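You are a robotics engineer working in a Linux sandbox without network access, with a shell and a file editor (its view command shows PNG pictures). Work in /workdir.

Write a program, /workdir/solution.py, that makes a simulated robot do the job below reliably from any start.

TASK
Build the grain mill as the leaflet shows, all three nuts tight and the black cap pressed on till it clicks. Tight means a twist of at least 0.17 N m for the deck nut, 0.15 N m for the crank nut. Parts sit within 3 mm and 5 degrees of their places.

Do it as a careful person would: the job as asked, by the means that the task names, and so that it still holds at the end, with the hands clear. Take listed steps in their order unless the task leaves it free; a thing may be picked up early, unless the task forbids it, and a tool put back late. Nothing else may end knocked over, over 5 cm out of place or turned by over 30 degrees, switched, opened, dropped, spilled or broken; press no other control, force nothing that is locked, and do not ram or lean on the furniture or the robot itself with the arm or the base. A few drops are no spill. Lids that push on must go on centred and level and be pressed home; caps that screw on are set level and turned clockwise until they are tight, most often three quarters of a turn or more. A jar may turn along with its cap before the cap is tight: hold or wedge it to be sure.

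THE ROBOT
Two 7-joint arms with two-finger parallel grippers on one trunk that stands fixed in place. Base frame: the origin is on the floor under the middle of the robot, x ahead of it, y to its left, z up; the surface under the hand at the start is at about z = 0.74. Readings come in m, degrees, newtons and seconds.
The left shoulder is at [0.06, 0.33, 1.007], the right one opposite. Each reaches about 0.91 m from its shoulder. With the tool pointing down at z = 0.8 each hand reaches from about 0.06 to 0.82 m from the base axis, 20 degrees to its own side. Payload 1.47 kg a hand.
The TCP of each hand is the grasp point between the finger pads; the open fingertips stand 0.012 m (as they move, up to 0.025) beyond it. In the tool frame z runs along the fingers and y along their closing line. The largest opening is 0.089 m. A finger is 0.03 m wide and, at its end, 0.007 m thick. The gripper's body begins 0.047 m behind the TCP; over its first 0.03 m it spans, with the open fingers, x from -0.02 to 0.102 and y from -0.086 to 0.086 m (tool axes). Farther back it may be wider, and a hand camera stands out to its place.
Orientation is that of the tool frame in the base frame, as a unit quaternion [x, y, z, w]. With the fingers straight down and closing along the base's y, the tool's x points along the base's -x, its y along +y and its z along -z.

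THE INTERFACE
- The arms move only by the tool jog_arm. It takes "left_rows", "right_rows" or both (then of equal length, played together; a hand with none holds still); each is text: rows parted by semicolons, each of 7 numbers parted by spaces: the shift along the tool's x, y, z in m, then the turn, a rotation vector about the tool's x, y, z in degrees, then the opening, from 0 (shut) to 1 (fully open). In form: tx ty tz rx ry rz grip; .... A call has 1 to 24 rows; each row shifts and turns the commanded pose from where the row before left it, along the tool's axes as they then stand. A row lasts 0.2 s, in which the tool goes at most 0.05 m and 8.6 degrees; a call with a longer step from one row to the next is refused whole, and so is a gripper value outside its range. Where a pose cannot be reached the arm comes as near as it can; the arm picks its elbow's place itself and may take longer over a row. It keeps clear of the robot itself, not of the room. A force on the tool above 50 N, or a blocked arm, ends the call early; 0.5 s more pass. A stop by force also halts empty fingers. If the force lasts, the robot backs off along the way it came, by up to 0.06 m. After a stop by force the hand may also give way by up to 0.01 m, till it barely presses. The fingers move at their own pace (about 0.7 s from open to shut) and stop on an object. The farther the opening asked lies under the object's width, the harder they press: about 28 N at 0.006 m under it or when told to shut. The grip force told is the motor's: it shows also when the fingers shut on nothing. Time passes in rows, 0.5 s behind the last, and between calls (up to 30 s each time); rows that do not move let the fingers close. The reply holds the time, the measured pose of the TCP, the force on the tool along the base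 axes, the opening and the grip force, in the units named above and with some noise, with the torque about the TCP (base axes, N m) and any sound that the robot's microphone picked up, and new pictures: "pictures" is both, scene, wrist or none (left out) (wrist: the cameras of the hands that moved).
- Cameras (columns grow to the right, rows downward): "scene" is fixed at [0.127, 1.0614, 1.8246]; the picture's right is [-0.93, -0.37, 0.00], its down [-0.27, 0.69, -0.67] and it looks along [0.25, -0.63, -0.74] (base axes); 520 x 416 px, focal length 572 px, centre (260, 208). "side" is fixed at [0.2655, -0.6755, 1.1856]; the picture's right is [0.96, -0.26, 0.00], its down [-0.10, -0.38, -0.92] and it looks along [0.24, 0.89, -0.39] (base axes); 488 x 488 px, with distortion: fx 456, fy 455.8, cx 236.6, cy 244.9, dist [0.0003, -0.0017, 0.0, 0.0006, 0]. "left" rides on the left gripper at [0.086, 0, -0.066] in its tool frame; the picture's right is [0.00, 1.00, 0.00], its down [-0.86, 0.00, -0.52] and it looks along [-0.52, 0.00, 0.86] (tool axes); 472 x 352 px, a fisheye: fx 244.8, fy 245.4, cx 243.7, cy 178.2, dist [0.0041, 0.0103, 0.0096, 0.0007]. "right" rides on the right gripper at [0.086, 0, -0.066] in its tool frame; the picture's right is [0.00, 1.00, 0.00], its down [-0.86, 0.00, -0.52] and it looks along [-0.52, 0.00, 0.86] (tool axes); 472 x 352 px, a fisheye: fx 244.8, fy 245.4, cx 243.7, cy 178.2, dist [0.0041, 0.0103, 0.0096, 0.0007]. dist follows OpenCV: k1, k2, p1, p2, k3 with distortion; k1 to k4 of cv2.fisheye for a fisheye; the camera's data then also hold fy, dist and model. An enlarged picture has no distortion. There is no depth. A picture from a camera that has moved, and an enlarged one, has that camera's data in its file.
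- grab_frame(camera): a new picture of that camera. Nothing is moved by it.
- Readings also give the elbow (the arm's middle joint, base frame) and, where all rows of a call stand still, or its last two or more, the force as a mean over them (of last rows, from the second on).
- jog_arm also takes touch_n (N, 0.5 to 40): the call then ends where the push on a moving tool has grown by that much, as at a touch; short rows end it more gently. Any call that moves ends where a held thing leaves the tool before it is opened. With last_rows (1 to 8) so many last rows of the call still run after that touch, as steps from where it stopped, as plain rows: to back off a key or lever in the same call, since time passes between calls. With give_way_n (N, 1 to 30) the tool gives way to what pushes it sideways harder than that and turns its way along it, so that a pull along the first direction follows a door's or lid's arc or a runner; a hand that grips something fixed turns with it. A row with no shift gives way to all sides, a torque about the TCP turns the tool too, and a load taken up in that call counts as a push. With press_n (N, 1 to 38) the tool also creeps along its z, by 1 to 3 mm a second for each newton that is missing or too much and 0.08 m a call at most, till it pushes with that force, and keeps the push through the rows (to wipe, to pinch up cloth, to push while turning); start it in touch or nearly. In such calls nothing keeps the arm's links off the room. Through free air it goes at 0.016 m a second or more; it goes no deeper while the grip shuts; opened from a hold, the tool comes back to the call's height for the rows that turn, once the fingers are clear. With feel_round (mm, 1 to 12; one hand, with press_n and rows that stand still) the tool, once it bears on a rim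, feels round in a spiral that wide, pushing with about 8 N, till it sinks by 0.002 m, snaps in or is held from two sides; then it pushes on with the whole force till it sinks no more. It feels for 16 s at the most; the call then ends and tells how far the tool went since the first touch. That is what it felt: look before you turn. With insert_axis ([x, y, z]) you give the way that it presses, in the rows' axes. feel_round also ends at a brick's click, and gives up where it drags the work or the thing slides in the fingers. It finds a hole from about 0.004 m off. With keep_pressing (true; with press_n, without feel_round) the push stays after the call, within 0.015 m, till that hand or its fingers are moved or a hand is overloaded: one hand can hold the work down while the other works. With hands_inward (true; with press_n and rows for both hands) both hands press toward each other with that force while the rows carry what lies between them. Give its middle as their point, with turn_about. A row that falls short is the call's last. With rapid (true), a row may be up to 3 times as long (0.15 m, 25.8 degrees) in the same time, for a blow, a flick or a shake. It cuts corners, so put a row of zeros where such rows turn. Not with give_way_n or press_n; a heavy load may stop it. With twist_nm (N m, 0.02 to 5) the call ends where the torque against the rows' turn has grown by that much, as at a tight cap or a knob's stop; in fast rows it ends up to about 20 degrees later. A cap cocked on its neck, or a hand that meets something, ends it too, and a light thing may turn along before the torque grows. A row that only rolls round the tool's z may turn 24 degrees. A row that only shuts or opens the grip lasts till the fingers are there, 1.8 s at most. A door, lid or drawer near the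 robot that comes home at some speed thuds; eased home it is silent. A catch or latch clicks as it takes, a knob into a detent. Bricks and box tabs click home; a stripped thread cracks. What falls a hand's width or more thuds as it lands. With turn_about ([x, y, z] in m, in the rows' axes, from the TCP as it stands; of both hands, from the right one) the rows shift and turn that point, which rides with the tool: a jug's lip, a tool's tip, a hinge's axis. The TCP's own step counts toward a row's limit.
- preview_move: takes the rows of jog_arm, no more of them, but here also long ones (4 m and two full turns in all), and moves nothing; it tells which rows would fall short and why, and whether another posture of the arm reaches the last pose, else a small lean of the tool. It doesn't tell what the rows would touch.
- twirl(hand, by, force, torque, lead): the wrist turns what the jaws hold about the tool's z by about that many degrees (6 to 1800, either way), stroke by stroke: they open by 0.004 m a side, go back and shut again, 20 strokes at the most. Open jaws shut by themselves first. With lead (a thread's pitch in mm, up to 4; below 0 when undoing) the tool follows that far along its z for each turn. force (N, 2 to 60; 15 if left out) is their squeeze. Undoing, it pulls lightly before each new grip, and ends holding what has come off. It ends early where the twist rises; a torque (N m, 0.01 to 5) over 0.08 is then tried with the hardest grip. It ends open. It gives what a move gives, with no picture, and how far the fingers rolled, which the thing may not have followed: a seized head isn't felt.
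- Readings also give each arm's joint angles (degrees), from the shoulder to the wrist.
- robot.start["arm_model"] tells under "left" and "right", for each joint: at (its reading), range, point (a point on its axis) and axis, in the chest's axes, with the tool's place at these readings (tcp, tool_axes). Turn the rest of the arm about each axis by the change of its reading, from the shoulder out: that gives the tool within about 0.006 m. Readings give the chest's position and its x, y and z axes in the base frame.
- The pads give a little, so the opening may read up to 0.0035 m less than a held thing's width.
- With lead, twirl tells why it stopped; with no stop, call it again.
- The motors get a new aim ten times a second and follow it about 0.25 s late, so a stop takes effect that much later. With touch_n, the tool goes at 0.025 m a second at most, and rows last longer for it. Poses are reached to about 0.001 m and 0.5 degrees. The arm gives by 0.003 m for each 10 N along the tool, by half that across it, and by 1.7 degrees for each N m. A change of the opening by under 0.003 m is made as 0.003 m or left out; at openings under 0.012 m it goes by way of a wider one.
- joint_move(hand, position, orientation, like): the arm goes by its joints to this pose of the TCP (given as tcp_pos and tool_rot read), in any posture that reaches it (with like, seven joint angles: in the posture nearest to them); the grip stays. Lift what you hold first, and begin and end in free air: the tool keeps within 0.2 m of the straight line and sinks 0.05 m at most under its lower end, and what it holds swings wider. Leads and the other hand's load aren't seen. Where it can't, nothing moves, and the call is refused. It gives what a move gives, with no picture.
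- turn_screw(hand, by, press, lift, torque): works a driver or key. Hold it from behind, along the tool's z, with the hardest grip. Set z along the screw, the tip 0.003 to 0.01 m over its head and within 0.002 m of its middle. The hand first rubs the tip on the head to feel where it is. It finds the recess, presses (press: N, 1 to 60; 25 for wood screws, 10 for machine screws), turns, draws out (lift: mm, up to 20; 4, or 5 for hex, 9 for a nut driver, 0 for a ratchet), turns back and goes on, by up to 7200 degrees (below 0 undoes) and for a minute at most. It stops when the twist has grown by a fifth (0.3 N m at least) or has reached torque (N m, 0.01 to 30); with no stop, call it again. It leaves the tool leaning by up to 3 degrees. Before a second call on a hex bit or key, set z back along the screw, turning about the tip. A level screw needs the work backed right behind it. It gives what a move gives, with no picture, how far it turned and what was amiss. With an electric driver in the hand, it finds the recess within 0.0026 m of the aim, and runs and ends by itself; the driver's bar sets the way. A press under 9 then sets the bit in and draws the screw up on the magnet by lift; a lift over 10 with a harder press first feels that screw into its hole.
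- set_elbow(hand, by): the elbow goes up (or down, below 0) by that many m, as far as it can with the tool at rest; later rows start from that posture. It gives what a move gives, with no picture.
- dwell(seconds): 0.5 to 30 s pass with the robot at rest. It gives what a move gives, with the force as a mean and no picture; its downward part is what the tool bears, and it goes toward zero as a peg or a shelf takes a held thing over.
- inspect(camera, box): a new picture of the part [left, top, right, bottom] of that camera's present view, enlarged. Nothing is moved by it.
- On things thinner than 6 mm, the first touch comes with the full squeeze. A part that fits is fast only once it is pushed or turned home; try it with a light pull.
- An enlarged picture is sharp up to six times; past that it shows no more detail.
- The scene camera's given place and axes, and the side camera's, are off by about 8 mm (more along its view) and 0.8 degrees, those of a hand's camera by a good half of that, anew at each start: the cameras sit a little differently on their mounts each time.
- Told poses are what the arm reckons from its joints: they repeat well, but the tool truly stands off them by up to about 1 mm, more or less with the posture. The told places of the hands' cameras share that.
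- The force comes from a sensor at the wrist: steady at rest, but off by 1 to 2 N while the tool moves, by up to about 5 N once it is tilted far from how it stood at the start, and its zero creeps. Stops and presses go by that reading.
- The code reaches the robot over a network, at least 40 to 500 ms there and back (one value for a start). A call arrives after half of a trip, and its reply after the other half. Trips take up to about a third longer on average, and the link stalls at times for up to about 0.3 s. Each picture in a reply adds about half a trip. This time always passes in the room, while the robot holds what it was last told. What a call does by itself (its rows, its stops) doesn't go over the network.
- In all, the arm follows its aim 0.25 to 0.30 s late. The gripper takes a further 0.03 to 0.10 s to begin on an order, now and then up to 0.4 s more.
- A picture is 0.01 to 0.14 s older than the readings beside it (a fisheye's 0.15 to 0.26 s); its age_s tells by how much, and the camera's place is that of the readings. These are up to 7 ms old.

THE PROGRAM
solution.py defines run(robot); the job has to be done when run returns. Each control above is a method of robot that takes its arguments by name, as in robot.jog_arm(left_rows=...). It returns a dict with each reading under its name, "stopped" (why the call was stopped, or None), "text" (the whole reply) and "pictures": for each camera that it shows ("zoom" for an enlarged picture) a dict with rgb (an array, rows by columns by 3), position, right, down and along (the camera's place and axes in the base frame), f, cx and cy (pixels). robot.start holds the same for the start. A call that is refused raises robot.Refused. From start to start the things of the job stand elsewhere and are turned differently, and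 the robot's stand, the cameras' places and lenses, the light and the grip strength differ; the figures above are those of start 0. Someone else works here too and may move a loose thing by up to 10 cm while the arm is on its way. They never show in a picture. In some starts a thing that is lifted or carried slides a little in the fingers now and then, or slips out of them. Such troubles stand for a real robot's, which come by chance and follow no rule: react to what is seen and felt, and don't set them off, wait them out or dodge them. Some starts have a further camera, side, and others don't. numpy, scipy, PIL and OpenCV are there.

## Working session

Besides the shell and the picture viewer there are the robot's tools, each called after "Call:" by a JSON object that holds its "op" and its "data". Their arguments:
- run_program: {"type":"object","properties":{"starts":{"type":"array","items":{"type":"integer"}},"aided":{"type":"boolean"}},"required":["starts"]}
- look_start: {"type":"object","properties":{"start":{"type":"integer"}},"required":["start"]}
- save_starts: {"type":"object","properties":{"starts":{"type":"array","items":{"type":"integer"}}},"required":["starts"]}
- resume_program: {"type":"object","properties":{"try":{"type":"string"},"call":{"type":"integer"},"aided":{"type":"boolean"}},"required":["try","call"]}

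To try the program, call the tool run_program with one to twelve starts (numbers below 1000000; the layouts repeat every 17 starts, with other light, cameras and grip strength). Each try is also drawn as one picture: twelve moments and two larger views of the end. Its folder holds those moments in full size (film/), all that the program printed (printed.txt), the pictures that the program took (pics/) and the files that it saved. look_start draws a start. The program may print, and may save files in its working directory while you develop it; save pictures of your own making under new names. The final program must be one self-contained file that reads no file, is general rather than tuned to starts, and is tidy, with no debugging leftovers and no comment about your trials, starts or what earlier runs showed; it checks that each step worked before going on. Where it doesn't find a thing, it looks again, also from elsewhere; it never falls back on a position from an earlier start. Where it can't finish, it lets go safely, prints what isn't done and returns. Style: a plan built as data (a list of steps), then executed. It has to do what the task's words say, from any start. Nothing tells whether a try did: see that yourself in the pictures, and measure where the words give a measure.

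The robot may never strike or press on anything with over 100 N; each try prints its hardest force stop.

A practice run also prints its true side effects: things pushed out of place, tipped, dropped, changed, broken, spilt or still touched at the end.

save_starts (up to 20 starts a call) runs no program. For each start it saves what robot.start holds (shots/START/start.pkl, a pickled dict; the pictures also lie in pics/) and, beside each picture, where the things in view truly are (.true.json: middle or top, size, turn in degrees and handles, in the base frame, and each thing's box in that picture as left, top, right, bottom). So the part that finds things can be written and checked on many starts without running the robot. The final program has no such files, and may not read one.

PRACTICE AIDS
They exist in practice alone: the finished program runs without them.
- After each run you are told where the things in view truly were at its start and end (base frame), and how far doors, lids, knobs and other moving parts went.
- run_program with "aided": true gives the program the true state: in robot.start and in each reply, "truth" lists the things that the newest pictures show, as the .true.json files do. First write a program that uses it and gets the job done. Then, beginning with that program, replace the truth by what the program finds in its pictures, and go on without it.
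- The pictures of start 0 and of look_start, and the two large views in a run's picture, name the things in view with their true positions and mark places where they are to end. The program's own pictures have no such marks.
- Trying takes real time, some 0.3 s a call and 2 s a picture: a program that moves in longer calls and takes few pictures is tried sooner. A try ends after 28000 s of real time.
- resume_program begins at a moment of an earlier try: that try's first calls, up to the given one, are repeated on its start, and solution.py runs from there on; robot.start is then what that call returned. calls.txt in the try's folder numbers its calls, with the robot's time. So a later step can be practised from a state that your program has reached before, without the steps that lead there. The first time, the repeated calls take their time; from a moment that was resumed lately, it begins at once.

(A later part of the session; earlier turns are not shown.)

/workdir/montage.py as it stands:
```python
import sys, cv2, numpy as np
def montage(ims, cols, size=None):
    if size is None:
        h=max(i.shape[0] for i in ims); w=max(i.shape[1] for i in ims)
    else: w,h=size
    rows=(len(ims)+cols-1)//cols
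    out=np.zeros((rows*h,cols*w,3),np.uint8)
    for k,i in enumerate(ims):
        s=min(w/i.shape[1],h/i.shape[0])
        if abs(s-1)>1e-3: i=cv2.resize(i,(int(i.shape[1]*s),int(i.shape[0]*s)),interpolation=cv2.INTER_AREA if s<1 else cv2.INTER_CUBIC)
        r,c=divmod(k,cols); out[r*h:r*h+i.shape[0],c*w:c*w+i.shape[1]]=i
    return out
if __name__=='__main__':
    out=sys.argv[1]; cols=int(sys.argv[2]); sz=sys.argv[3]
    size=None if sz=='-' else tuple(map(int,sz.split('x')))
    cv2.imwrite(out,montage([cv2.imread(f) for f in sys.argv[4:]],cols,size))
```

View /workdir/v/m.png

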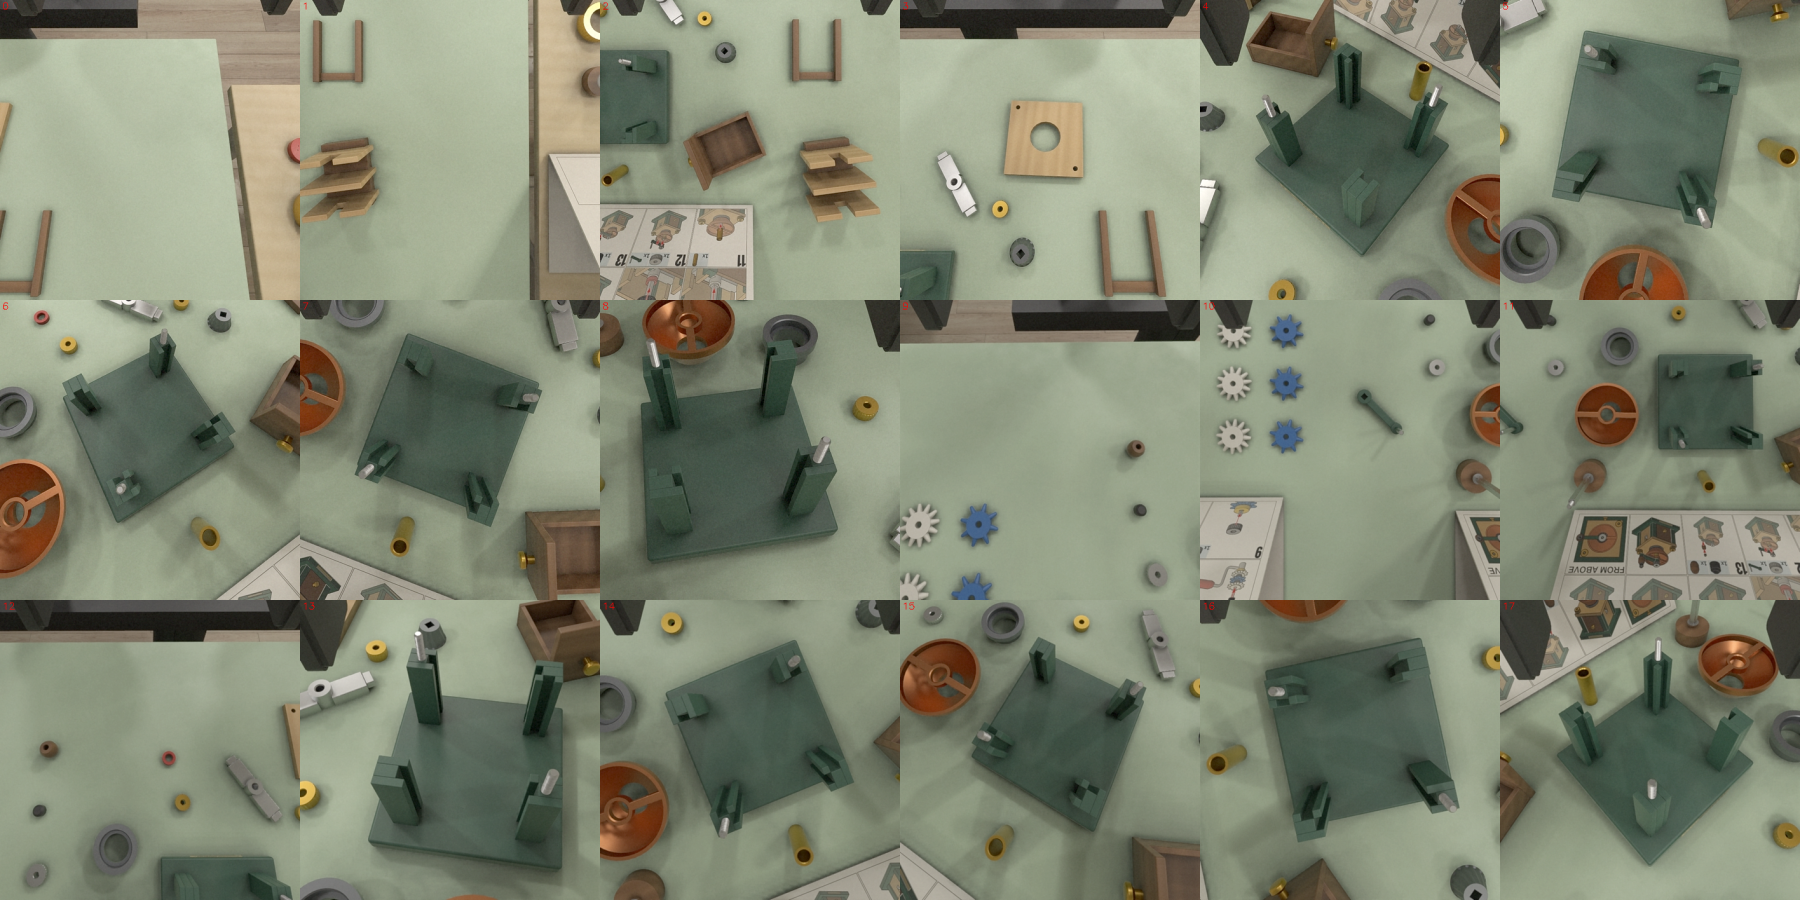

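```bash
cd /workdir && ls && cat src/a_geometry.py
```

```text
base_lib.py
dev.py
err1.json
exp1.py
fitdims.py
log.txt
montage.py
pics
runs
shots
showshots.py
solution.py
src
start0
t1.py
v
import functools
import itertools
import math
from dataclasses import dataclass, field

import cv2
import numpy as np
from scipy.spatial.transform import Rotation

# ----------------------------------------------------------------------------
# Poses (4 x 4 matrices) and solid shapes
# ----------------------------------------------------------------------------

UP = np.array([0.0, 0.0, 1.0])


def frame(position=(0, 0, 0), turn=(0, 0, 0)):
    """The pose with this position and this rotation vector (degrees)."""
    pose = np.eye(4)
    pose[:3, :3] = cv2.Rodrigues(np.radians(np.asarray(turn, float)))[0]
    pose[:3, 3] = position
    return pose


def shift(x=0.0, y=0.0, z=0.0):
    return frame((x, y, z))


def spin(x=0.0, y=0.0, z=0.0):
    return frame(turn=(x, y, z))


def moved(pose, by):
    """The pose shifted along the base axes."""
    return frame(by) @ pose


def inverse(pose):
    out = np.eye(4)
    out[:3, :3] = pose[:3, :3].T
    out[:3, 3] = -pose[:3, :3].T @ pose[:3, 3]
    return out


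def apply(pose, points):
    return np.asarray(points, float) @ pose[:3, :3].T + pose[:3, 3]


def rotation_vector(pose):
    return Rotation.from_matrix(pose[:3, :3]).as_rotvec(degrees=True)


def heading(pose):
    return math.degrees(math.atan2(pose[1, 0], pose[0, 0]))


def tilt(pose):
    return math.degrees(math.acos(np.clip(pose[2, 2], -1, 1)))


def wrap(angle, period=360.0):
    return (angle + period / 2) % period - period / 2


def norm(vectors):
    return np.sqrt(np.sum(np.square(vectors), axis=-1))


def unit(vectors):
    return vectors / np.maximum(norm(vectors), 1e-9)[..., None]


def samples(count):
    """Evenly spread fractions between 0 and 1."""
    count = max(int(count), 1)
    return (np.arange(count) + 0.5) / count


class Box:
    """An axis-parallel box; each side is a range, or a half width about 0."""

    def __init__(self, x, y, z):
        spans = np.array([(-s, s) if np.isscalar(s) else sorted(s) for s in (x, y, z)], float)
        self.low, self.high = spans.T

    def distance(self, points):
        over = np.abs(points - (self.low + self.high) / 2) - (self.high - self.low) / 2
        return np.maximum(np.maximum(over[..., 0], over[..., 1]), over[..., 2])

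    def creases(self, pitch):
        for axis in range(3):
            along = np.eye(3)[axis]
            length = self.high[axis] - self.low[axis]
            for corner in itertools.product(*zip(self.low, self.high)):
                if corner[axis] == self.low[axis]:
                    points = corner + np.outer(samples(length / pitch + 0.137) * length, along)
                    yield points, np.tile(along, (len(points), 1))

    def outlines(self, eye, pitch):
        return ()


class Cone:
    """A cylinder or cut cone along z, from radius r0 at z0 to radius r1 at z1."""

    def __init__(self, z0, z1, r0, r1=None, x=0.0, y=0.0):
        self.z0, self.z1, self.r0, self.r1 = z0, z1, r0, r0 if r1 is None else r1
        self.x, self.y = x, y
        self.slope = (self.r1 - r0) / (z1 - z0)
        wide = max(r0, self.r1)
        self.low, self.high = np.array([x - wide, y - wide, z0]), np.array([x + wide, y + wide, z1])

    def radius(self, z):
        return self.r0 + self.slope * (z - self.z0)

    def distance(self, points):
        z = points[..., 2]
        out = np.hypot(points[..., 0] - self.x, points[..., 1] - self.y) - self.radius(z)
        return np.maximum(out / math.hypot(1, self.slope), np.maximum(self.z0 - z, z - self.z1))

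    def creases(self, pitch):
        for z, r in ((self.z0, self.r0), (self.z1, self.r1)):
            angle = 2 * np.pi * samples(max(32, 2 * np.pi * r / pitch))
            cos, sin, zero = np.cos(angle), np.sin(angle), np.zeros(len(angle))
            yield np.stack([self.x + r * cos, self.y + r * sin, z + zero], 1), np.stack([-sin, cos, zero], 1)

    def outlines(self, eye, pitch):
        """The two lines along which the mantle turns away from the eye."""
        away = math.hypot(eye[0] - self.x, eye[1] - self.y)
        if abs(self.radius(eye[2])) >= away:
            return
        z = self.z0 + (self.z1 - self.z0) * samples((self.z1 - self.z0) / pitch + 0.137)
        for side in (-1, 1):
            angle = math.atan2(eye[1] - self.y, eye[0] - self.x) + side * math.acos(self.radius(eye[2]) / away)
            cos, sin = math.cos(angle), math.sin(angle)
            points = np.stack([self.x + self.radius(z) * cos, self.y + self.radius(z) * sin, z], 1)
            yield points, np.tile(unit(np.array([self.slope * cos, self.slope * sin, 1])), (len(z), 1))


def lathe(*profile, x=0.0, y=0.0):
    """The cones of a turned profile, given as (z, radius) from the bottom up."""
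    return [Cone(z0, z1, r0, r1, x, y) for (z0, r0), (z1, r1) in zip(profile, profile[1:]) if z1 > z0]


def bore(z0, z1, radius, chamfer=0.0, x=0.0, y=0.0):
    """A round hole right through, with a chamfer at both mouths."""
    mouth = radius + chamfer
    return [Cone(z0 - 9, z1 + 9, radius, radius, x, y),
            *lathe((z0, mouth), (z0 + chamfer, radius), (z1 - chamfer, radius), (z1, mouth), x=x, y=y)]


def square_hole(z0, z1, half):
    return [Box(half, half, (z0 - 9, z1 + 9)), Box(half, half, (z0, z1))]


class Shape:
    """Solids less hollows, plus inserts that stand in the hollows, less holes through it all."""

    def __init__(self, solids, hollows=(), inserts=(), holes=(), pitch=1.5):
        self.solids, self.hollows, self.inserts, self.holes = map(list, (solids, hollows, inserts, holes))
        self.pitch = pitch
        self.low = np.min([s.low for s in self.solids + self.inserts], 0)
        self.high = np.max([s.high for s in self.solids + self.inserts], 0)
        self.middle = (self.low + self.high) / 2
        self.radius = float(norm(self.high - self.middle))
        self.corners = np.array(list(itertools.product(*zip(self.low, self.high))))
        self.crease_points, self.crease_tangents = self._real_creases()
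        self.sparse = self.crease_points[np.unique(np.round(self.crease_points / 3), axis=0, return_index=True)[1]]

    def distance(self, points, reach=10.0):
        """Roughly the signed distance to the surface; right up to reach."""
        out = np.full(points.shape[:-1], float(reach))
        near = np.all((points > self.low - reach) & (points < self.high + reach), -1)
        if near.any():
            close = points[near]
            value = np.min([s.distance(close) for s in self.solids], 0)
            for hollow in self.hollows:
                value = np.maximum(value, -hollow.distance(close))
            for insert in self.inserts:
                value = np.minimum(value, insert.distance(close))
            for hole in self.holes:
                value = np.maximum(value, -hole.distance(close))
            out[near] = np.minimum(value, reach)
        return out

    def _real_creases(self):
        """The pieces' edges, without those that are buried or lie in a flat face."""
        pieces = self.solids + self.hollows + self.inserts + self.holes
        lines = [line for piece in pieces for line in piece.creases(self.pitch)]
        points, tangents = (np.concatenate(part) for part in zip(*lines))
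        first = np.unique(np.round(points * 4), axis=0, return_index=True)[1]
        points, tangents = points[first], tangents[first]
        across = unit(np.cross(tangents, [0.31, 0.53, 0.79]))
        angle = 2 * np.pi * samples(24)[:, None, None]
        ring = points + 0.25 * (np.cos(angle) * across + np.sin(angle) * np.cross(tangents, across))
        filled = np.sum(self.distance(ring) < 1e-6, 0)
        keep = (filled > 1) & (filled < 23) & (np.abs(filled - 12) > 1)
        return points[keep], tangents[keep]

    def edges(self, eye):
        """Points and tangents of all creases, and of the outlines as seen from the eye."""
        lines = [(self.crease_points, self.crease_tangents)]
        for solid in self.solids + self.inserts:
            for points, tangents in solid.outlines(eye, self.pitch):
                on_surface = np.abs(self.distance(points)) < 0.1
                lines.append((points[on_surface], tangents[on_surface]))
        return tuple(np.concatenate(part) for part in zip(*lines))


def clearance(body, others, reach=12.0):
    """The least gap between a body and others, all given as (shape, pose); reach at the most."""
    shape, pose = body
    least = reach
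    for other, other_pose in others:
        between = inverse(pose) @ other_pose
        box = apply(between, other.corners)
        if np.all(box.min(0) < shape.high + reach) and np.all(box.max(0) > shape.low - reach):
            least = min(least, shape.distance(apply(between, other.sparse), reach).min(),
                        other.distance(apply(inverse(between), shape.sparse), reach).min())
    return least
```

```bash
cd /workdir && cat src/b_parts.py && cat src/c_vision.py
```

```text
# ----------------------------------------------------------------------------
# The kit and the gripper, in millimetres. A part's origin is in its underside.
# ----------------------------------------------------------------------------

def base_shape():
    """Plate, grooved posts and studs; the drawer's side is -y."""
    z = (17, 93)
    solids = [Box(74.7, 74.7, (0, 17))]
    for s in (-1, 1):
        inner, groove, outer = (38.1 * s, 43.6 * s), (43.6 * s, 52.5 * s), (52.5 * s, 58 * s)
        solids += [Box(inner, (-58, -38.1), z), Box(groove, (-58, -43.6), z), Box(outer, (-58, -38.1), z),
                   Box(inner, (38.1, 43.6), z), Box(outer, (38.1, 43.6), z),
                   Box((43.6 * s, 58 * s), (43.6, 52.5), z), Box((38.1 * s, 58 * s), (52.5, 58), z),
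                   *lathe((93, 3), (116, 3), (117, 2), x=48 * s, y=48 * s)]
    return Shape(solids, pitch=2.0)


def panel_boxes(notched, y=0.0, z=0.0):
    faces = (y - 3.9, y + 3.9)
    if not notched:
        return [Box(42.8, faces, (z, z + 73.8))]
    return [Box(8.55, faces, (z, z + 38.4))] + [Box((8.55 * s, 42.8 * s), faces, (z, z + 73.8)) for s in (-1, 1)]


def bridge_shape():
    solids = [Cone(0, 19.9, 11)]
    for s in (-1, 1):
        solids += [Box((8.5 * s, 43.3 * s), 10.55, (0, 11.5)), Box((43.3 * s, 51.7 * s), 7.55, (3.9, 11.5))]
    return Shape(solids, [Cone(2, 29, 4.3), Cone(18.9, 19.9, 4.3, 5.3)], pitch=1.2)


def hopper_shape():
    return Shape(lathe((0, 20), (7.2, 20), (36.2, 47), (44, 47)),
                 lathe((-9, 17.2), (0, 17.2), (7.2, 17.2), (36.2, 43.5), (44, 43.5), (53, 43.5)),
                 [Cone(36, 44, 13.5)] + [Box((12 * s, 45 * s), 4, (39, 44)) for s in (-1, 1)], bore(36, 44, 9.35, 1.0))


def nut_shape(height, radius):
    return Shape([Cone(0, height, radius), Cone(1.2, height - 1.2, radius + 0.3)], bore(0, height, 3.4, 0.65), pitch=0.7)


SHAPES = {
    'base': base_shape(),
    'plain panel': Shape(panel_boxes(False)),
    'notched panel': Shape(panel_boxes(True)),
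    'drawer': Shape([Box(36.5, (-41, -33.3), (0, 71.8)), Box(36, (-33.3, 56.7), (0, 29.4)), Box(5, (-56.3, -41), (19, 29))],
                    [Box(31.2, (-33.3, 52), (3.7, 29.4)), Box(31.2, (-33.3, 52), (3.7, 40))]),
    'bridge': bridge_shape(),
    'spindle': Shape([Cone(0, 18, 4), Cone(18, 21, 8), Box(3.88, 3.88, (21, 109.5)),
                      *lathe((109.5, 2.9), (121, 2.9), (122, 2))], pitch=1.0),
    'gap ring': Shape([Cone(0, 7, 10.5)], bore(0, 7, 6.08, 0.7), pitch=0.7),
    'cone burr': Shape([Cone(0, 21, 17.5, 11.05)], square_hole(0, 21, 4.45), pitch=0.7),
    'deck': Shape([Box(59.9, 59.9, (0, 11.9))],
                  bore(0, 11.9, 24.4) + bore(0, 11.9, 3.55, x=48, y=48) + bore(0, 11.9, 3.55, x=-48, y=-48)),
    'ring burr': Shape(lathe((0, 23.45), (18, 23.45), (18, 29), (27, 29)),
                       lathe((-9, 18.8), (0, 18.8), (12, 16.8), (18, 16.8), (18, 21), (26, 21), (27, 22), (36, 22)),
                       pitch=1.0),
    'deck nut': nut_shape(12, 10.95),
    'hopper': hopper_shape(),
    'sleeve': Shape([Cone(0, 50, 8.95)], bore(0, 50, 6.03, 0.7), pitch=0.8),
    'crank': Shape([Cone(0, 12, 11.2), Box((9, 66), 5.85, (1.8, 9.8)), Cone(0, 12, 8.9, x=72.3),
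                    *lathe((12, 3.47), (51.3, 3.47), (52, 2.8), x=72.3)], square_hole(0, 12, 4.45), pitch=1.0),
    'crank nut': nut_shape(11, 12.45),
    'crank grip': Shape(lathe((0, 9), (8, 12.5), (22, 12.5), (30, 9)), bore(0, 30, 3.8, 0.8), pitch=0.8),
    'cap': Shape(lathe((0, 8), (11, 8), (14, 5)), pitch=0.6),
    'rack': Shape([Box(34.8, (y0, y1), (0, 19.2)) for y0, y1 in ((-52, -40.5), (-31.5, -4.5), (4.5, 31.5), (40.5, 52))]
                  + [Box(34.8, 52, (0, 6))]),
    'stand': Shape([Cone(0, 20, 24)], pitch=1.0),
    'rest': Shape([Box(53.2, (29.1, 38.7), (0, 11.7)), Box(53.2, (-38.7, -29.1), (0, 11.7)), Box((38.3, 50.4), 29.1, (0, 4))]),
}

FULL_OPENING = 89.0
PAD_HALF_WIDTH = 16.0


def finger_reach(opening):
    """How far the fingertips stand beyond the TCP: they swing on 55 mm links."""
    return math.sqrt(55 ** 2 - (35.5 - (FULL_OPENING - opening) / 2) ** 2) - 29.7


@functools.lru_cache(maxsize=None)
def finger_shape(opening):
    tip, face = finger_reach(opening), opening / 2
    solids = []
    for s in (-1, 1):
        def across(y0, y1):
            return (face + y0) * s, (face + y1) * s
        solids += [Box(PAD_HALF_WIDTH, across(0, 6.8), (tip - 41.5, tip)),
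                   Box(9.5, across(6.8, 12.3), (tip - 41.5, tip - 7.5)),
                   Box(14, across(2.5, 19), (tip - 62, tip - 41.5)),
                   Box(11, across(19, 33), (tip - 72, tip - 47)),
                   Box(8, (45 * s, (62 + 0.3 * opening) * s), (tip - 100, tip - 57)),
                   Box(15, (12 * s, (face + 14) * s), (-52, tip - 56))]
    return Shape(solids, pitch=3.0)


HAND_BODY = Shape([Box(25, 51, (-80, -47)), Box(32, 49, (-115, -80)), Box(39, 44, (-160, -115)), Box(50, 50, (-270, -160)),
                   Box((-57, -32), 17, (-124, -81)), Box((74, 110), 14, (-94, -58)),
                   Box((55, 84), 7, (-113, -82)), Box((32, 55), 7, (-132, -102))], pitch=4.0)


def hand_bodies(tool, opening):
    return [(finger_shape(round(opening)), tool), (HAND_BODY, tool)]


# ----------------------------------------------------------------------------
# Pictures, and fitting a shape's edges to them
# ----------------------------------------------------------------------------

RAY_STEPS = np.concatenate([np.arange(0.6, 6, 0.9), np.arange(6, 40, 2.0), np.arange(40, 150, 3.5)])


def told_pose(picture):
    pose = frame(1000 * np.asarray(picture['position']))
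    pose[:3, :3] = Rotation.from_matrix(np.stack([picture[axis] for axis in ('right', 'down', 'along')], 1)).as_matrix()
    return pose


class View:
    """An enlarged picture of a hand camera."""

    def __init__(self, picture, mount_error, tool=None, opening=None):
        self.told = told_pose(picture)
        self.pose = self.told @ mount_error
        self.tool, self.opening = tool, opening
        self.focal = float(picture['f'])
        self.centre = np.array([picture['cx'], picture['cy']], float) - 0.5
        self.rgb = picture['rgb']
        self.size = np.array(self.rgb.shape[1::-1])
        tones = cv2.GaussianBlur(np.sqrt(self.rgb.astype(np.float32) + 6), (0, 0), 1.0)
        self.slopes = [cv2.Sobel(tones, cv2.CV_32F, *order, scale=1 / 8) for order in ((1, 0), (0, 1))]
        self.noise = max(float(np.percentile(norm(self.slopes[0][::3, ::3]), 35)), 0.006)

    def pixels(self, in_camera):
        return in_camera[..., :2] / np.maximum(in_camera[..., 2:], 1.0) * self.focal + self.centre

    def project(self, points):
        return self.pixels(apply(inverse(self.pose), points))

    def shows(self, pixels, border=2):
        return np.all((pixels > border) & (pixels < self.size - 1 - border), -1)

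    def on_level(self, pixels, z):
        """Where the rays through these pixels meet the level z."""
        flat = (np.asarray(pixels, float) - self.centre) / self.focal
        rays = np.concatenate([flat, np.ones(flat.shape[:-1] + (1,))], -1) @ self.pose[:3, :3].T
        return self.pose[:3, 3] + rays * ((z - self.pose[2, 3]) / np.minimum(rays[..., 2:], -1e-3))

    def strength(self, pixels, normals):
        """How sharply the picture changes along the normals, in units of its noise; pixels are n x m x 2."""
        x, y = np.ascontiguousarray(np.moveaxis(pixels, -1, 0), np.float32)
        gx, gy = (cv2.remap(slope, x, y, cv2.INTER_LINEAR) for slope in self.slopes)
        nx, ny = normals[:, 0, None, None], normals[:, 1, None, None]
        return np.maximum(norm(gx * nx + gy * ny) - 0.5 * norm(gx * ny - gy * nx), 0) / self.noise

    def edges_across(self, pixels, normals, reach):
        """Offsets and weights of the picture's edges along each normal."""
        offsets = np.arange(-math.ceil(reach) - 2, math.ceil(reach) + 3, dtype=float)
        power = self.strength(pixels[:, None] + offsets[None, :, None] * normals[:, None], normals)
        before, here, after = power[:, :-2], power[:, 1:-1], power[:, 2:]
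        peak = (here >= before) & (here > after) & (here > 2.5)
        where = offsets[1:-1] + np.where(peak, 0.5 * (after - before) / np.maximum(2 * here - before - after, 1e-6), 0)
        rival = cv2.dilate(here, np.ones((1, 9), np.uint8))
        return where, peak * here ** 2 / (here ** 2 + 0.5 * rival ** 2 + 40) * 1.5


def hidden(points, eye, bodies):
    """Which points cannot be seen from the eye for the bodies, given as (shape, pose)."""
    rays = unit(eye - points)
    out = np.zeros(len(points), bool)
    for shape, pose in bodies:
        local = inverse(pose)
        start, along = apply(local, points), rays @ local[:3, :3].T
        with np.errstate(divide='ignore', invalid='ignore'):
            sides = np.stack([(shape.low - start) / along, (shape.high - start) / along])
        enter, leave = np.maximum(np.nanmax(sides.min(0), 1), 0), np.nanmin(sides.max(0), 1)
        test = np.flatnonzero((leave > enter + 0.3) & (enter < norm(eye - points) - 25) & ~out)
        if len(test):
            steps = enter[test, None] + RAY_STEPS[RAY_STEPS < (leave - enter)[test].max() + 1]
            probes = start[test, None] + steps[..., None] * along[test, None]
            out[test] = np.any(shape.distance(probes, 0.01) < -0.05, 1)
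    return out


def visible_edges(shape, pose, view, bodies=(), most=700):
    """The shape's edge points and tangents (in its own frame) that the view can see."""
    eye = view.pose[:3, 3]
    points, tangents = shape.edges(apply(inverse(pose), eye))
    keep = np.flatnonzero(view.shows(view.project(apply(pose, points))))
    if len(keep) > 2 * most:
        keep = np.random.default_rng(0).choice(keep, 2 * most, replace=False)
    bodies = [(shape, pose), *bodies]
    if view.tool is not None:
        bodies.append((finger_shape(round(view.opening)), view.tool))
    keep = keep[~hidden(apply(pose, points[keep]), eye, bodies)]
    return points[keep], tangents[keep]


def edge_pixels(view, in_camera, points, tangents):
    """Pixels and unit normals of edge points, for a shape at this pose in the camera's frame."""
    pixels = view.pixels(apply(in_camera, points))
    along = unit(view.pixels(apply(in_camera, points + 0.2 * tangents)) - pixels)
    return pixels, np.stack([-along[:, 1], along[:, 0]], 1)
```

```bash
cd /workdir && cat src/e_arm.py && cat dev.py exp1.py && cat fitdims.py
```

```text
# ----------------------------------------------------------------------------
# One arm: reach, moves and pictures
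# ----------------------------------------------------------------------------

UPPER_ARM, FOREARM, WRIST_OFFSET, WRIST_TO_TCP = 297.7, 351.2, 76.0, 247.0
ROWS_A_CALL = 24


class Trouble(Exception):
    """A step did not go as it should."""


def tool_pose(position, bearing, lean=0.0):
    """Fingers down, the camera toward the bearing, and the fingertips swung that way by the lean."""
    return frame(position, (0, 0, bearing)) @ spin(y=-lean) @ spin(x=180)


def bearing_of(tool):
    return math.degrees(math.atan2(tool[0, 1], -tool[1, 1]))


class Arm:
    def __init__(self, robot, side):
        self.robot, self.side = robot, side
        self.outward = 1 if side == 'left' else -1
        start = robot.start
        self.shoulder = 1000 * (np.array(start['chest position']) + start['arm_model'][side]['point'][0])
        self.lens = start['pictures'][side]
        self.note(start)
        self.aim, self.opening = self.pose, FULL_OPENING
        self.mount = inverse(self.pose) @ told_pose(self.lens)
        self.mount_error = np.eye(4)

    def note(self, reply):
        """Takes over this arm's readings."""
        self.reply = reply
        self.pose = frame(1000 * np.array(reply[f'{self.side}_tcp_pos']))
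        self.pose[:3, :3] = Rotation.from_quat(reply[f'{self.side}_tool_rot']).as_matrix()
        self.force = np.array(reply[f'{self.side}_contact_force'])
        self.torque = np.array(reply[f'{self.side}_ft_torque'])
        self.width = 1000 * reply[f'{self.side}_gripper_width']
        self.joints = reply[f'{self.side}_joint angles']

    # Reach

    def azimuth(self, pose):
        x, y, _ = pose[:3, 3] - self.shoulder
        return math.degrees(math.atan2(y, x))

    def posture(self, tools):
        """Wrist distance and joint angles with the elbow up, for a stack of tool poses."""
        along = tools[..., :3, 2]
        foot = tools[..., :3, 3] - WRIST_TO_TCP * along - self.shoulder
        offset = unit(foot * [1, 1, 0])
        for _ in range(6):
            wrist = foot - WRIST_OFFSET * offset
            span = norm(wrist)
            level = unit(wrist * [1, 1, 0])
            rise = np.arcsin(wrist[..., 2] / span)
            bend_low = np.arccos(np.clip((span ** 2 + FOREARM ** 2 - UPPER_ARM ** 2) / (2 * span * FOREARM), -1, 1))
            bend_high = np.arccos(np.clip((span ** 2 - FOREARM ** 2 + UPPER_ARM ** 2) / (2 * span * UPPER_ARM), -1, 1))
            pitch = (rise - bend_low - math.radians(12.75))[..., None]
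            forearm, above = level * np.cos(pitch) + UP * np.sin(pitch), UP * np.cos(pitch) - level * np.sin(pitch)
            offset = unit(forearm - along * np.sum(forearm * along, -1, keepdims=True))
        mirror = -self.outward
        joints = np.degrees([
            mirror * np.arctan2(level[..., 1], level[..., 0]),
            math.radians(79.84) - rise - bend_high,
            0 * span,
            math.radians(157.1) - bend_low - bend_high,
            mirror * np.arctan2(np.sum(along * np.cross(UP, level), -1), -np.sum(along * above, -1)),
            np.arccos(np.clip(np.sum(forearm * along, -1), -1, 1)),
            mirror * np.arctan2(-np.sum(offset * tools[..., :3, 1], -1), np.sum(offset * tools[..., :3, 0], -1))])
        return span, joints

    def strain(self, tools):
        """0 for poses that suit the arm, more near its limits, and infinite beyond them."""
        span, joints = self.posture(np.asarray(tools))
        slack = np.array([(644 - span) / 45, (span - 200) / 100, (165 - np.abs(joints[6])) / 30,
                          (joints[5] - 12) / 25, (115 - np.abs(joints[4])) / 60])
        return np.where(slack.min(0) < 0, np.inf, np.sum(np.maximum(1 - slack, 0) ** 2, 0))

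    # Moves

    def line(self, start, end, step=45.0, turn=8.0):
        """Poses along a straight move; the wrist rolls the way that keeps it within its range."""
        first, last = (self.azimuth(p) + wrap(bearing_of(p) - self.azimuth(p)) for p in (start, end))
        unturned = spin(z=-first) @ start
        rest = rotation_vector(inverse(unturned) @ spin(z=-last) @ end)
        way = end[:3, 3] - start[:3, 3]
        count = max(1, math.ceil(norm(way) / step), math.ceil((abs(last - first) + norm(rest)) / turn))
        poses = []
        for part in np.arange(1, count + 1) / count:
            pose = spin(z=first + part * (last - first)) @ unturned @ frame(turn=part * rest)
            pose[:3, 3] = start[:3, 3] + part * way
            poses.append(pose)
        return poses

    def rows(self, poses, openings):
        steps = [inverse(a) @ b for a, b in zip([self.aim] + poses, poses)]
        return '; '.join(' '.join(f'{v:.6f}' for v in (*s[:3, 3] / 1000, *rotation_vector(s), o / FULL_OPENING))
                         for s, o in zip(steps, openings))

    def follow(self, poses, openings=None, **options):
        """Jogs through the poses. Returns why it stopped early, or None."""
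        openings = openings or [self.opening] * len(poses)
        for first in range(0, len(poses), ROWS_A_CALL):
            part = slice(first, first + ROWS_A_CALL)
            reply = self.robot.jog_arm(**{f'{self.side}_rows': self.rows(poses[part], openings[part])}, **options)
            self.note(reply)
            self.aim, self.opening = poses[part][-1], openings[part][-1]
            reason = reply['stopped'] or next((key for key in reply if 'out of reach' in key), None)
            if reason:
                self.aim = self.pose
                return reason
        return None

    def move(self, *targets, step=45.0, **options):
        poses = []
        for start, end in zip((self.aim,) + targets, targets):
            poses += self.line(start, end, step)
        return self.follow(poses, **options)

    def jaws(self, opening):
        self.follow([self.aim], [float(np.clip(opening, 0, FULL_OPENING))])

    def wait(self, seconds=0.5):
        self.note(self.robot.dwell(seconds=seconds))

    def unwind(self, target):
        """Goes to the pose by its joints, into the plain elbow-up posture."""
        self.note(self.robot.joint_move(hand=self.side, position=list(target[:3, 3] / 1000),
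                                        orientation=list(Rotation.from_matrix(target[:3, :3]).as_quat()),
                                        like=[float(j) for j in self.posture(target)[1]]))
        self.aim = target

    # Pictures

    def camera_pose(self, tool):
        return tool @ self.mount @ self.mount_error

    def fisheye_pixels(self, points):
        rays = apply(inverse(self.camera_pose(self.pose)), points)
        off = np.hypot(rays[:, 0], rays[:, 1])
        angle = np.arctan2(off, rays[:, 2])
        bent = angle * (1 + sum(k * angle ** (2 * i + 2) for i, k in enumerate(self.lens['dist'])))
        return rays[:, :2] * (bent / np.maximum(off, 1e-9))[:, None] * [self.lens['f'], self.lens['fy']] \
            + [self.lens['cx'], self.lens['cy']]

    def picture(self, points, most=300):
        """An enlarged picture that takes in these points."""
        pixels = self.fisheye_pixels(points)
        size = np.array(self.lens['rgb'].shape[1::-1])
        low, high = np.clip(pixels.min(0), 0, size), np.clip(pixels.max(0), 0, size)
        side = int(np.clip((high - low).max() + 12, 78, most))
        corner = np.clip((low + high - side) / 2, 0, size - side).astype(int)
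        reply = self.robot.inspect(camera=self.side, box=[int(v) for v in (*corner, *(corner + side))])
        view = View(reply['pictures']['zoom'], self.mount_error, opening=self.width)
        view.tool = view.told @ inverse(self.mount)
        return view

    def pose_to_see(self, point, bearing, lean, distance, above=5.0):
        """The tool pose that has the point at this distance, so many degrees off the lens axis, away from the fingers."""
        tool = tool_pose((0, 0, 0), bearing, lean)
        ray = distance * np.array([0, -math.sin(math.radians(above)), math.cos(math.radians(above))])
        return moved(tool, np.asarray(point) - apply(tool @ self.mount, ray))
# development aids (not in the final program)
import builtins, pickle, time, os
LOG = open('log.txt', 'w')
def log(*a):
    builtins.print(*[np.round(x, 2) if isinstance(x, (np.ndarray, float)) else x for x in a], file=LOG, flush=True)
np.set_printoptions(suppress=True, linewidth=200)
SHOTS = []
_view_init = View.__init__
def _keep(self, picture, *a, **k):
    _view_init(self, picture, *a, **k); self.raw = picture
View.__init__ = _keep
def keep(view, tag, arm):
    d = dict(view.raw); d.update(tag=tag, hand=arm.side, tool=view.tool, width=view.opening, mount=arm.mount); SHOTS.append(d)
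def run(robot):
    arms = [Arm(robot, s) for s in ('left', 'right')]
    base = next(np.array(t['centre']) * 1000 for t in robot.start['truth'] if t['name'] == 'mill base')
    park = lambda a: tool_pose((430, 480 * a.outward, 1090), 0, 5)
    for a in arms:
        a.unwind(park(a)); log(a.side, a.joints, a.posture(a.aim)[1])
    for a in arms:
        ys = (490, 200) if a.outward > 0 else (-380, -90)
        for x, y in ((430, ys[0]), (730, ys[0]), (730, ys[1]), (430, ys[1])):
            T = a.pose_to_see((x, y, 740), 0, 5 if x < 500 else 30, 450, 12)
            r = a.move(T, T); log(a.side, r, T[:3, 3], a.joints, a.posture(a.aim)[1], a.strain(T))
            ang = np.radians(np.arange(0, 360, 90)); cam = a.camera_pose(a.pose)
            c = apply(inverse(cam), (x, y, 740)); pts = apply(cam, c + 200 * np.stack([np.cos(ang), np.sin(ang), 0 * ang], 1))
            keep(a.picture(pts), 'survey', a)
        centre = base + [0, 0, 0]
        az = a.azimuth(frame(centre))
        for b, l in ((-110, 0), (-50, 30), (0, 5), (50, 30), (110, 0)):
            c = [(a.strain(T) + abs(db) / 40 + abs(dl) / 15 + abs(ab - 8) / 20, T) for db in (-30, -15, 0, 15, 30) for dl in (-20, -10, 0, 10, 20, 30) for ab in (0, 8, 16)
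                 for T in [a.pose_to_see(centre, az + b + db, l + dl, 270, ab)] if T[2, 3] > 920]
            cost, T = min(c, key=lambda x: x[0])
            r = a.move(T, T); log(a.side, r, T[:3, 3], a.joints, a.posture(a.aim)[1], a.strain(T), cost)
            keep(a.picture(centre + np.array([(x, y, z) for x in (-75, 75) for y in (-75, 75) for z in (-50, 40)])), 'cal', a)
        a.move(moved(a.aim, (-80, 0, 60)), park(a))
    pickle.dump(SHOTS, open('shots.pkl', 'wb'))
"""offline: fit dimensions + camera mount error"""
import pickle, sys, json
exec(open('src/a_geometry.py').read()); exec(open('src/c_vision.py').read())
from montage import montage
def load(run, tags=None):
    return [s for s in pickle.load(open(run + '/shots.pkl', 'rb')) if tags is None or s['tag'] in tags]
class Raw(Shape):
    pass
def raw_edges(pieces, eye, pitch, counts=None):
    so, ho, ins = pieces
    L = [l for s in so + ho + ins for l in s.creases(pitch)] + [l for s in so + ins for l in s.outlines(eye, pitch)]
    return L
def fit(make, dims, free, pose0, shots, err, fit_err=False, sig=(5, 3, 2, 1.5, 1, 1, 1), pitch=1.5, pfree=(0, 1, 5), show=None, pv=0.25, quiet=False):
    dims = dict(dims); pose = np.array(pose0, float); err = np.array(err, float); off = np.zeros((len(shots), 3))
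    def P(p): return frame(p[:3], p[3:])
    views = [View(s, P(err)) for s in shots]
    for it, sg in enumerate(sig):
        shape = Shape(*make(**dims), pitch=pitch)
        rowsJ, rowsr, rowsw = [], [], []; ims = []; stats = []
        n = len(free) + len(pfree) + 6 + 3 * len(shots)
        for k, v in enumerate(views):
            cam = lambda e, o: moved(v.told @ P(e), o)
            v.pose = cam(err, off[k])
            pts, tan = visible_edges(shape, P(pose), v, most=3000)
            T = inverse(v.pose) @ P(pose)
            px, nr = edge_pixels(v, T, pts, tan)
            where, w = v.edges_across(px, nr, 3 * sg + 1)
            w = w * np.exp(-0.5 * (where / sg) ** 2); m = w.sum(1); r = (w * where).sum(1) / np.maximum(m, 1e-9); W = m / (m + 0.3)
            J = np.zeros((len(pts), n))
            def d(T2, p2=pts): return np.sum((v.pixels(apply(T2, p2)) - px) * nr, 1)
            # dims: move every point with the raw line it came from
            eye = apply(inverse(P(pose)), v.pose[:3, 3])
            L0 = np.concatenate([l[0] for l in raw_edges(make(**dims), eye, pitch)])
            from scipy.spatial import cKDTree
            idx = cKDTree(L0).query(pts)[1]
            for j, name in enumerate(free):
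                for h in (1e-3, -1e-3):
                    L1 = np.concatenate([l[0] for l in raw_edges(make(**{**dims, name: dims[name] + h}), eye, pitch)])
                    if len(L1) == len(L0): J[:, j] = d(T, pts + (L1 - L0)[idx]) / h; break
            c = len(free)
            for j in pfree:
                q = pose.copy(); q[j] += 1e-2; J[:, c] = d(inverse(v.pose) @ P(q)) / 1e-2; c += 1
            for j in range(6):
                q = err.copy(); q[j] += 1e-2; J[:, c] = d(inverse(cam(q, off[k])) @ P(pose)) / 1e-2 * fit_err; c += 1
            for j in range(3):
                q = off[k].copy(); q[j] += 1e-2; J[:, c + 3 * k + j] = d(inverse(cam(err, q)) @ P(pose)) / 1e-2
            rowsJ.append(J); rowsr.append(r); rowsw.append(W); stats.append((len(pts), round(float(W.mean()), 2), round(float(np.sqrt((W * r * r).sum() / W.sum())), 2)))
            if it == len(sig) - 1 and show:
                im = np.ascontiguousarray(v.rgb[:, :, ::-1]); im = np.clip(255 * (im / 255.) ** 0.7, 0, 255).astype(np.uint8)
                im = cv2.resize(im, None, fx=2, fy=2, interpolation=cv2.INTER_CUBIC)
                for p, ww in zip(px, W): cv2.circle(im, tuple(np.round((p + .5) * 2 * 4 - 2).astype(int)), 5, (0, 255, 255) if ww > .4 else (255, 0, 255), -1, cv2.LINE_AA, 2)
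                lo = np.maximum((px.min(0) * 2 - 20).astype(int), 0); hi = (px.max(0) * 2 + 20).astype(int)
                ims.append(im[lo[1]:hi[1], lo[0]:hi[0]][::-1, ::-1])
        J = np.concatenate(rowsJ); r = np.concatenate(rowsr); W = np.concatenate(rowsw) / 20
        damp = np.full(n, 0.3); damp[:len(free)] = 1e4 if it < 2 else 1.0
        H = J.T @ (J * W[:, None]) + np.diag(damp); g = J.T @ (W * r)
        sl = slice(n - 3 * len(shots), n); H[sl, sl] += np.eye(3 * len(shots)) / pv ** 2; g[sl] -= off.ravel() / pv ** 2
        x = np.linalg.solve(H, g)
        for j, name in enumerate(free): dims[name] += x[j]
        c = len(free)
        for j in pfree: pose[j] += x[c]; c += 1
        err += x[c:c + 6]; off += x[sl].reshape(-1, 3)
    if not quiet: print({k: round(float(dims[k]), 2) for k in free}, '\n  pose', pose.round(2), 'err', err.round(2) if fit_err else '', 'off', np.abs(off).max(1).round(2), stats)
    return dims, pose, err, ims
import inspect
def defaults(f): return {k: v.default for k, v in inspect.signature(f).parameters.items()}
E = json.load(open('err1.json'))
def coarse(make, dims, pose, shots, e, yaws=(0,), rng=8, pitch=1.5):
    shape = Shape(*make(**dims), pitch=pitch); best = None
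    views = [View(s, frame(e[:3], e[3:])) for s in shots]
    for yw in yaws:
        p = np.array(pose, float); p[5] += yw; T = frame(p[:3], p[3:])
        g = np.stack(np.meshgrid(np.arange(-rng, rng + .1, .4), np.arange(-rng, rng + .1, .4)), -1).reshape(-1, 2); g = np.c_[g, np.zeros(len(g))]; sc = 0
        for v in views:
            pts, tan = visible_edges(shape, T, v, most=150)
            px, nr = edge_pixels(v, inverse(v.pose) @ T, pts, tan)
            s = v.strength(v.project(apply(T, pts)[:, None] + g[None]), nr); sc = sc + (s / (s + 10)).mean(0)
        k = np.argmax(sc)
        if best is None or sc[k] > best[0]: best = (sc[k], np.r_[p[:3] + g[k], p[3:]])
    return best[1]
```

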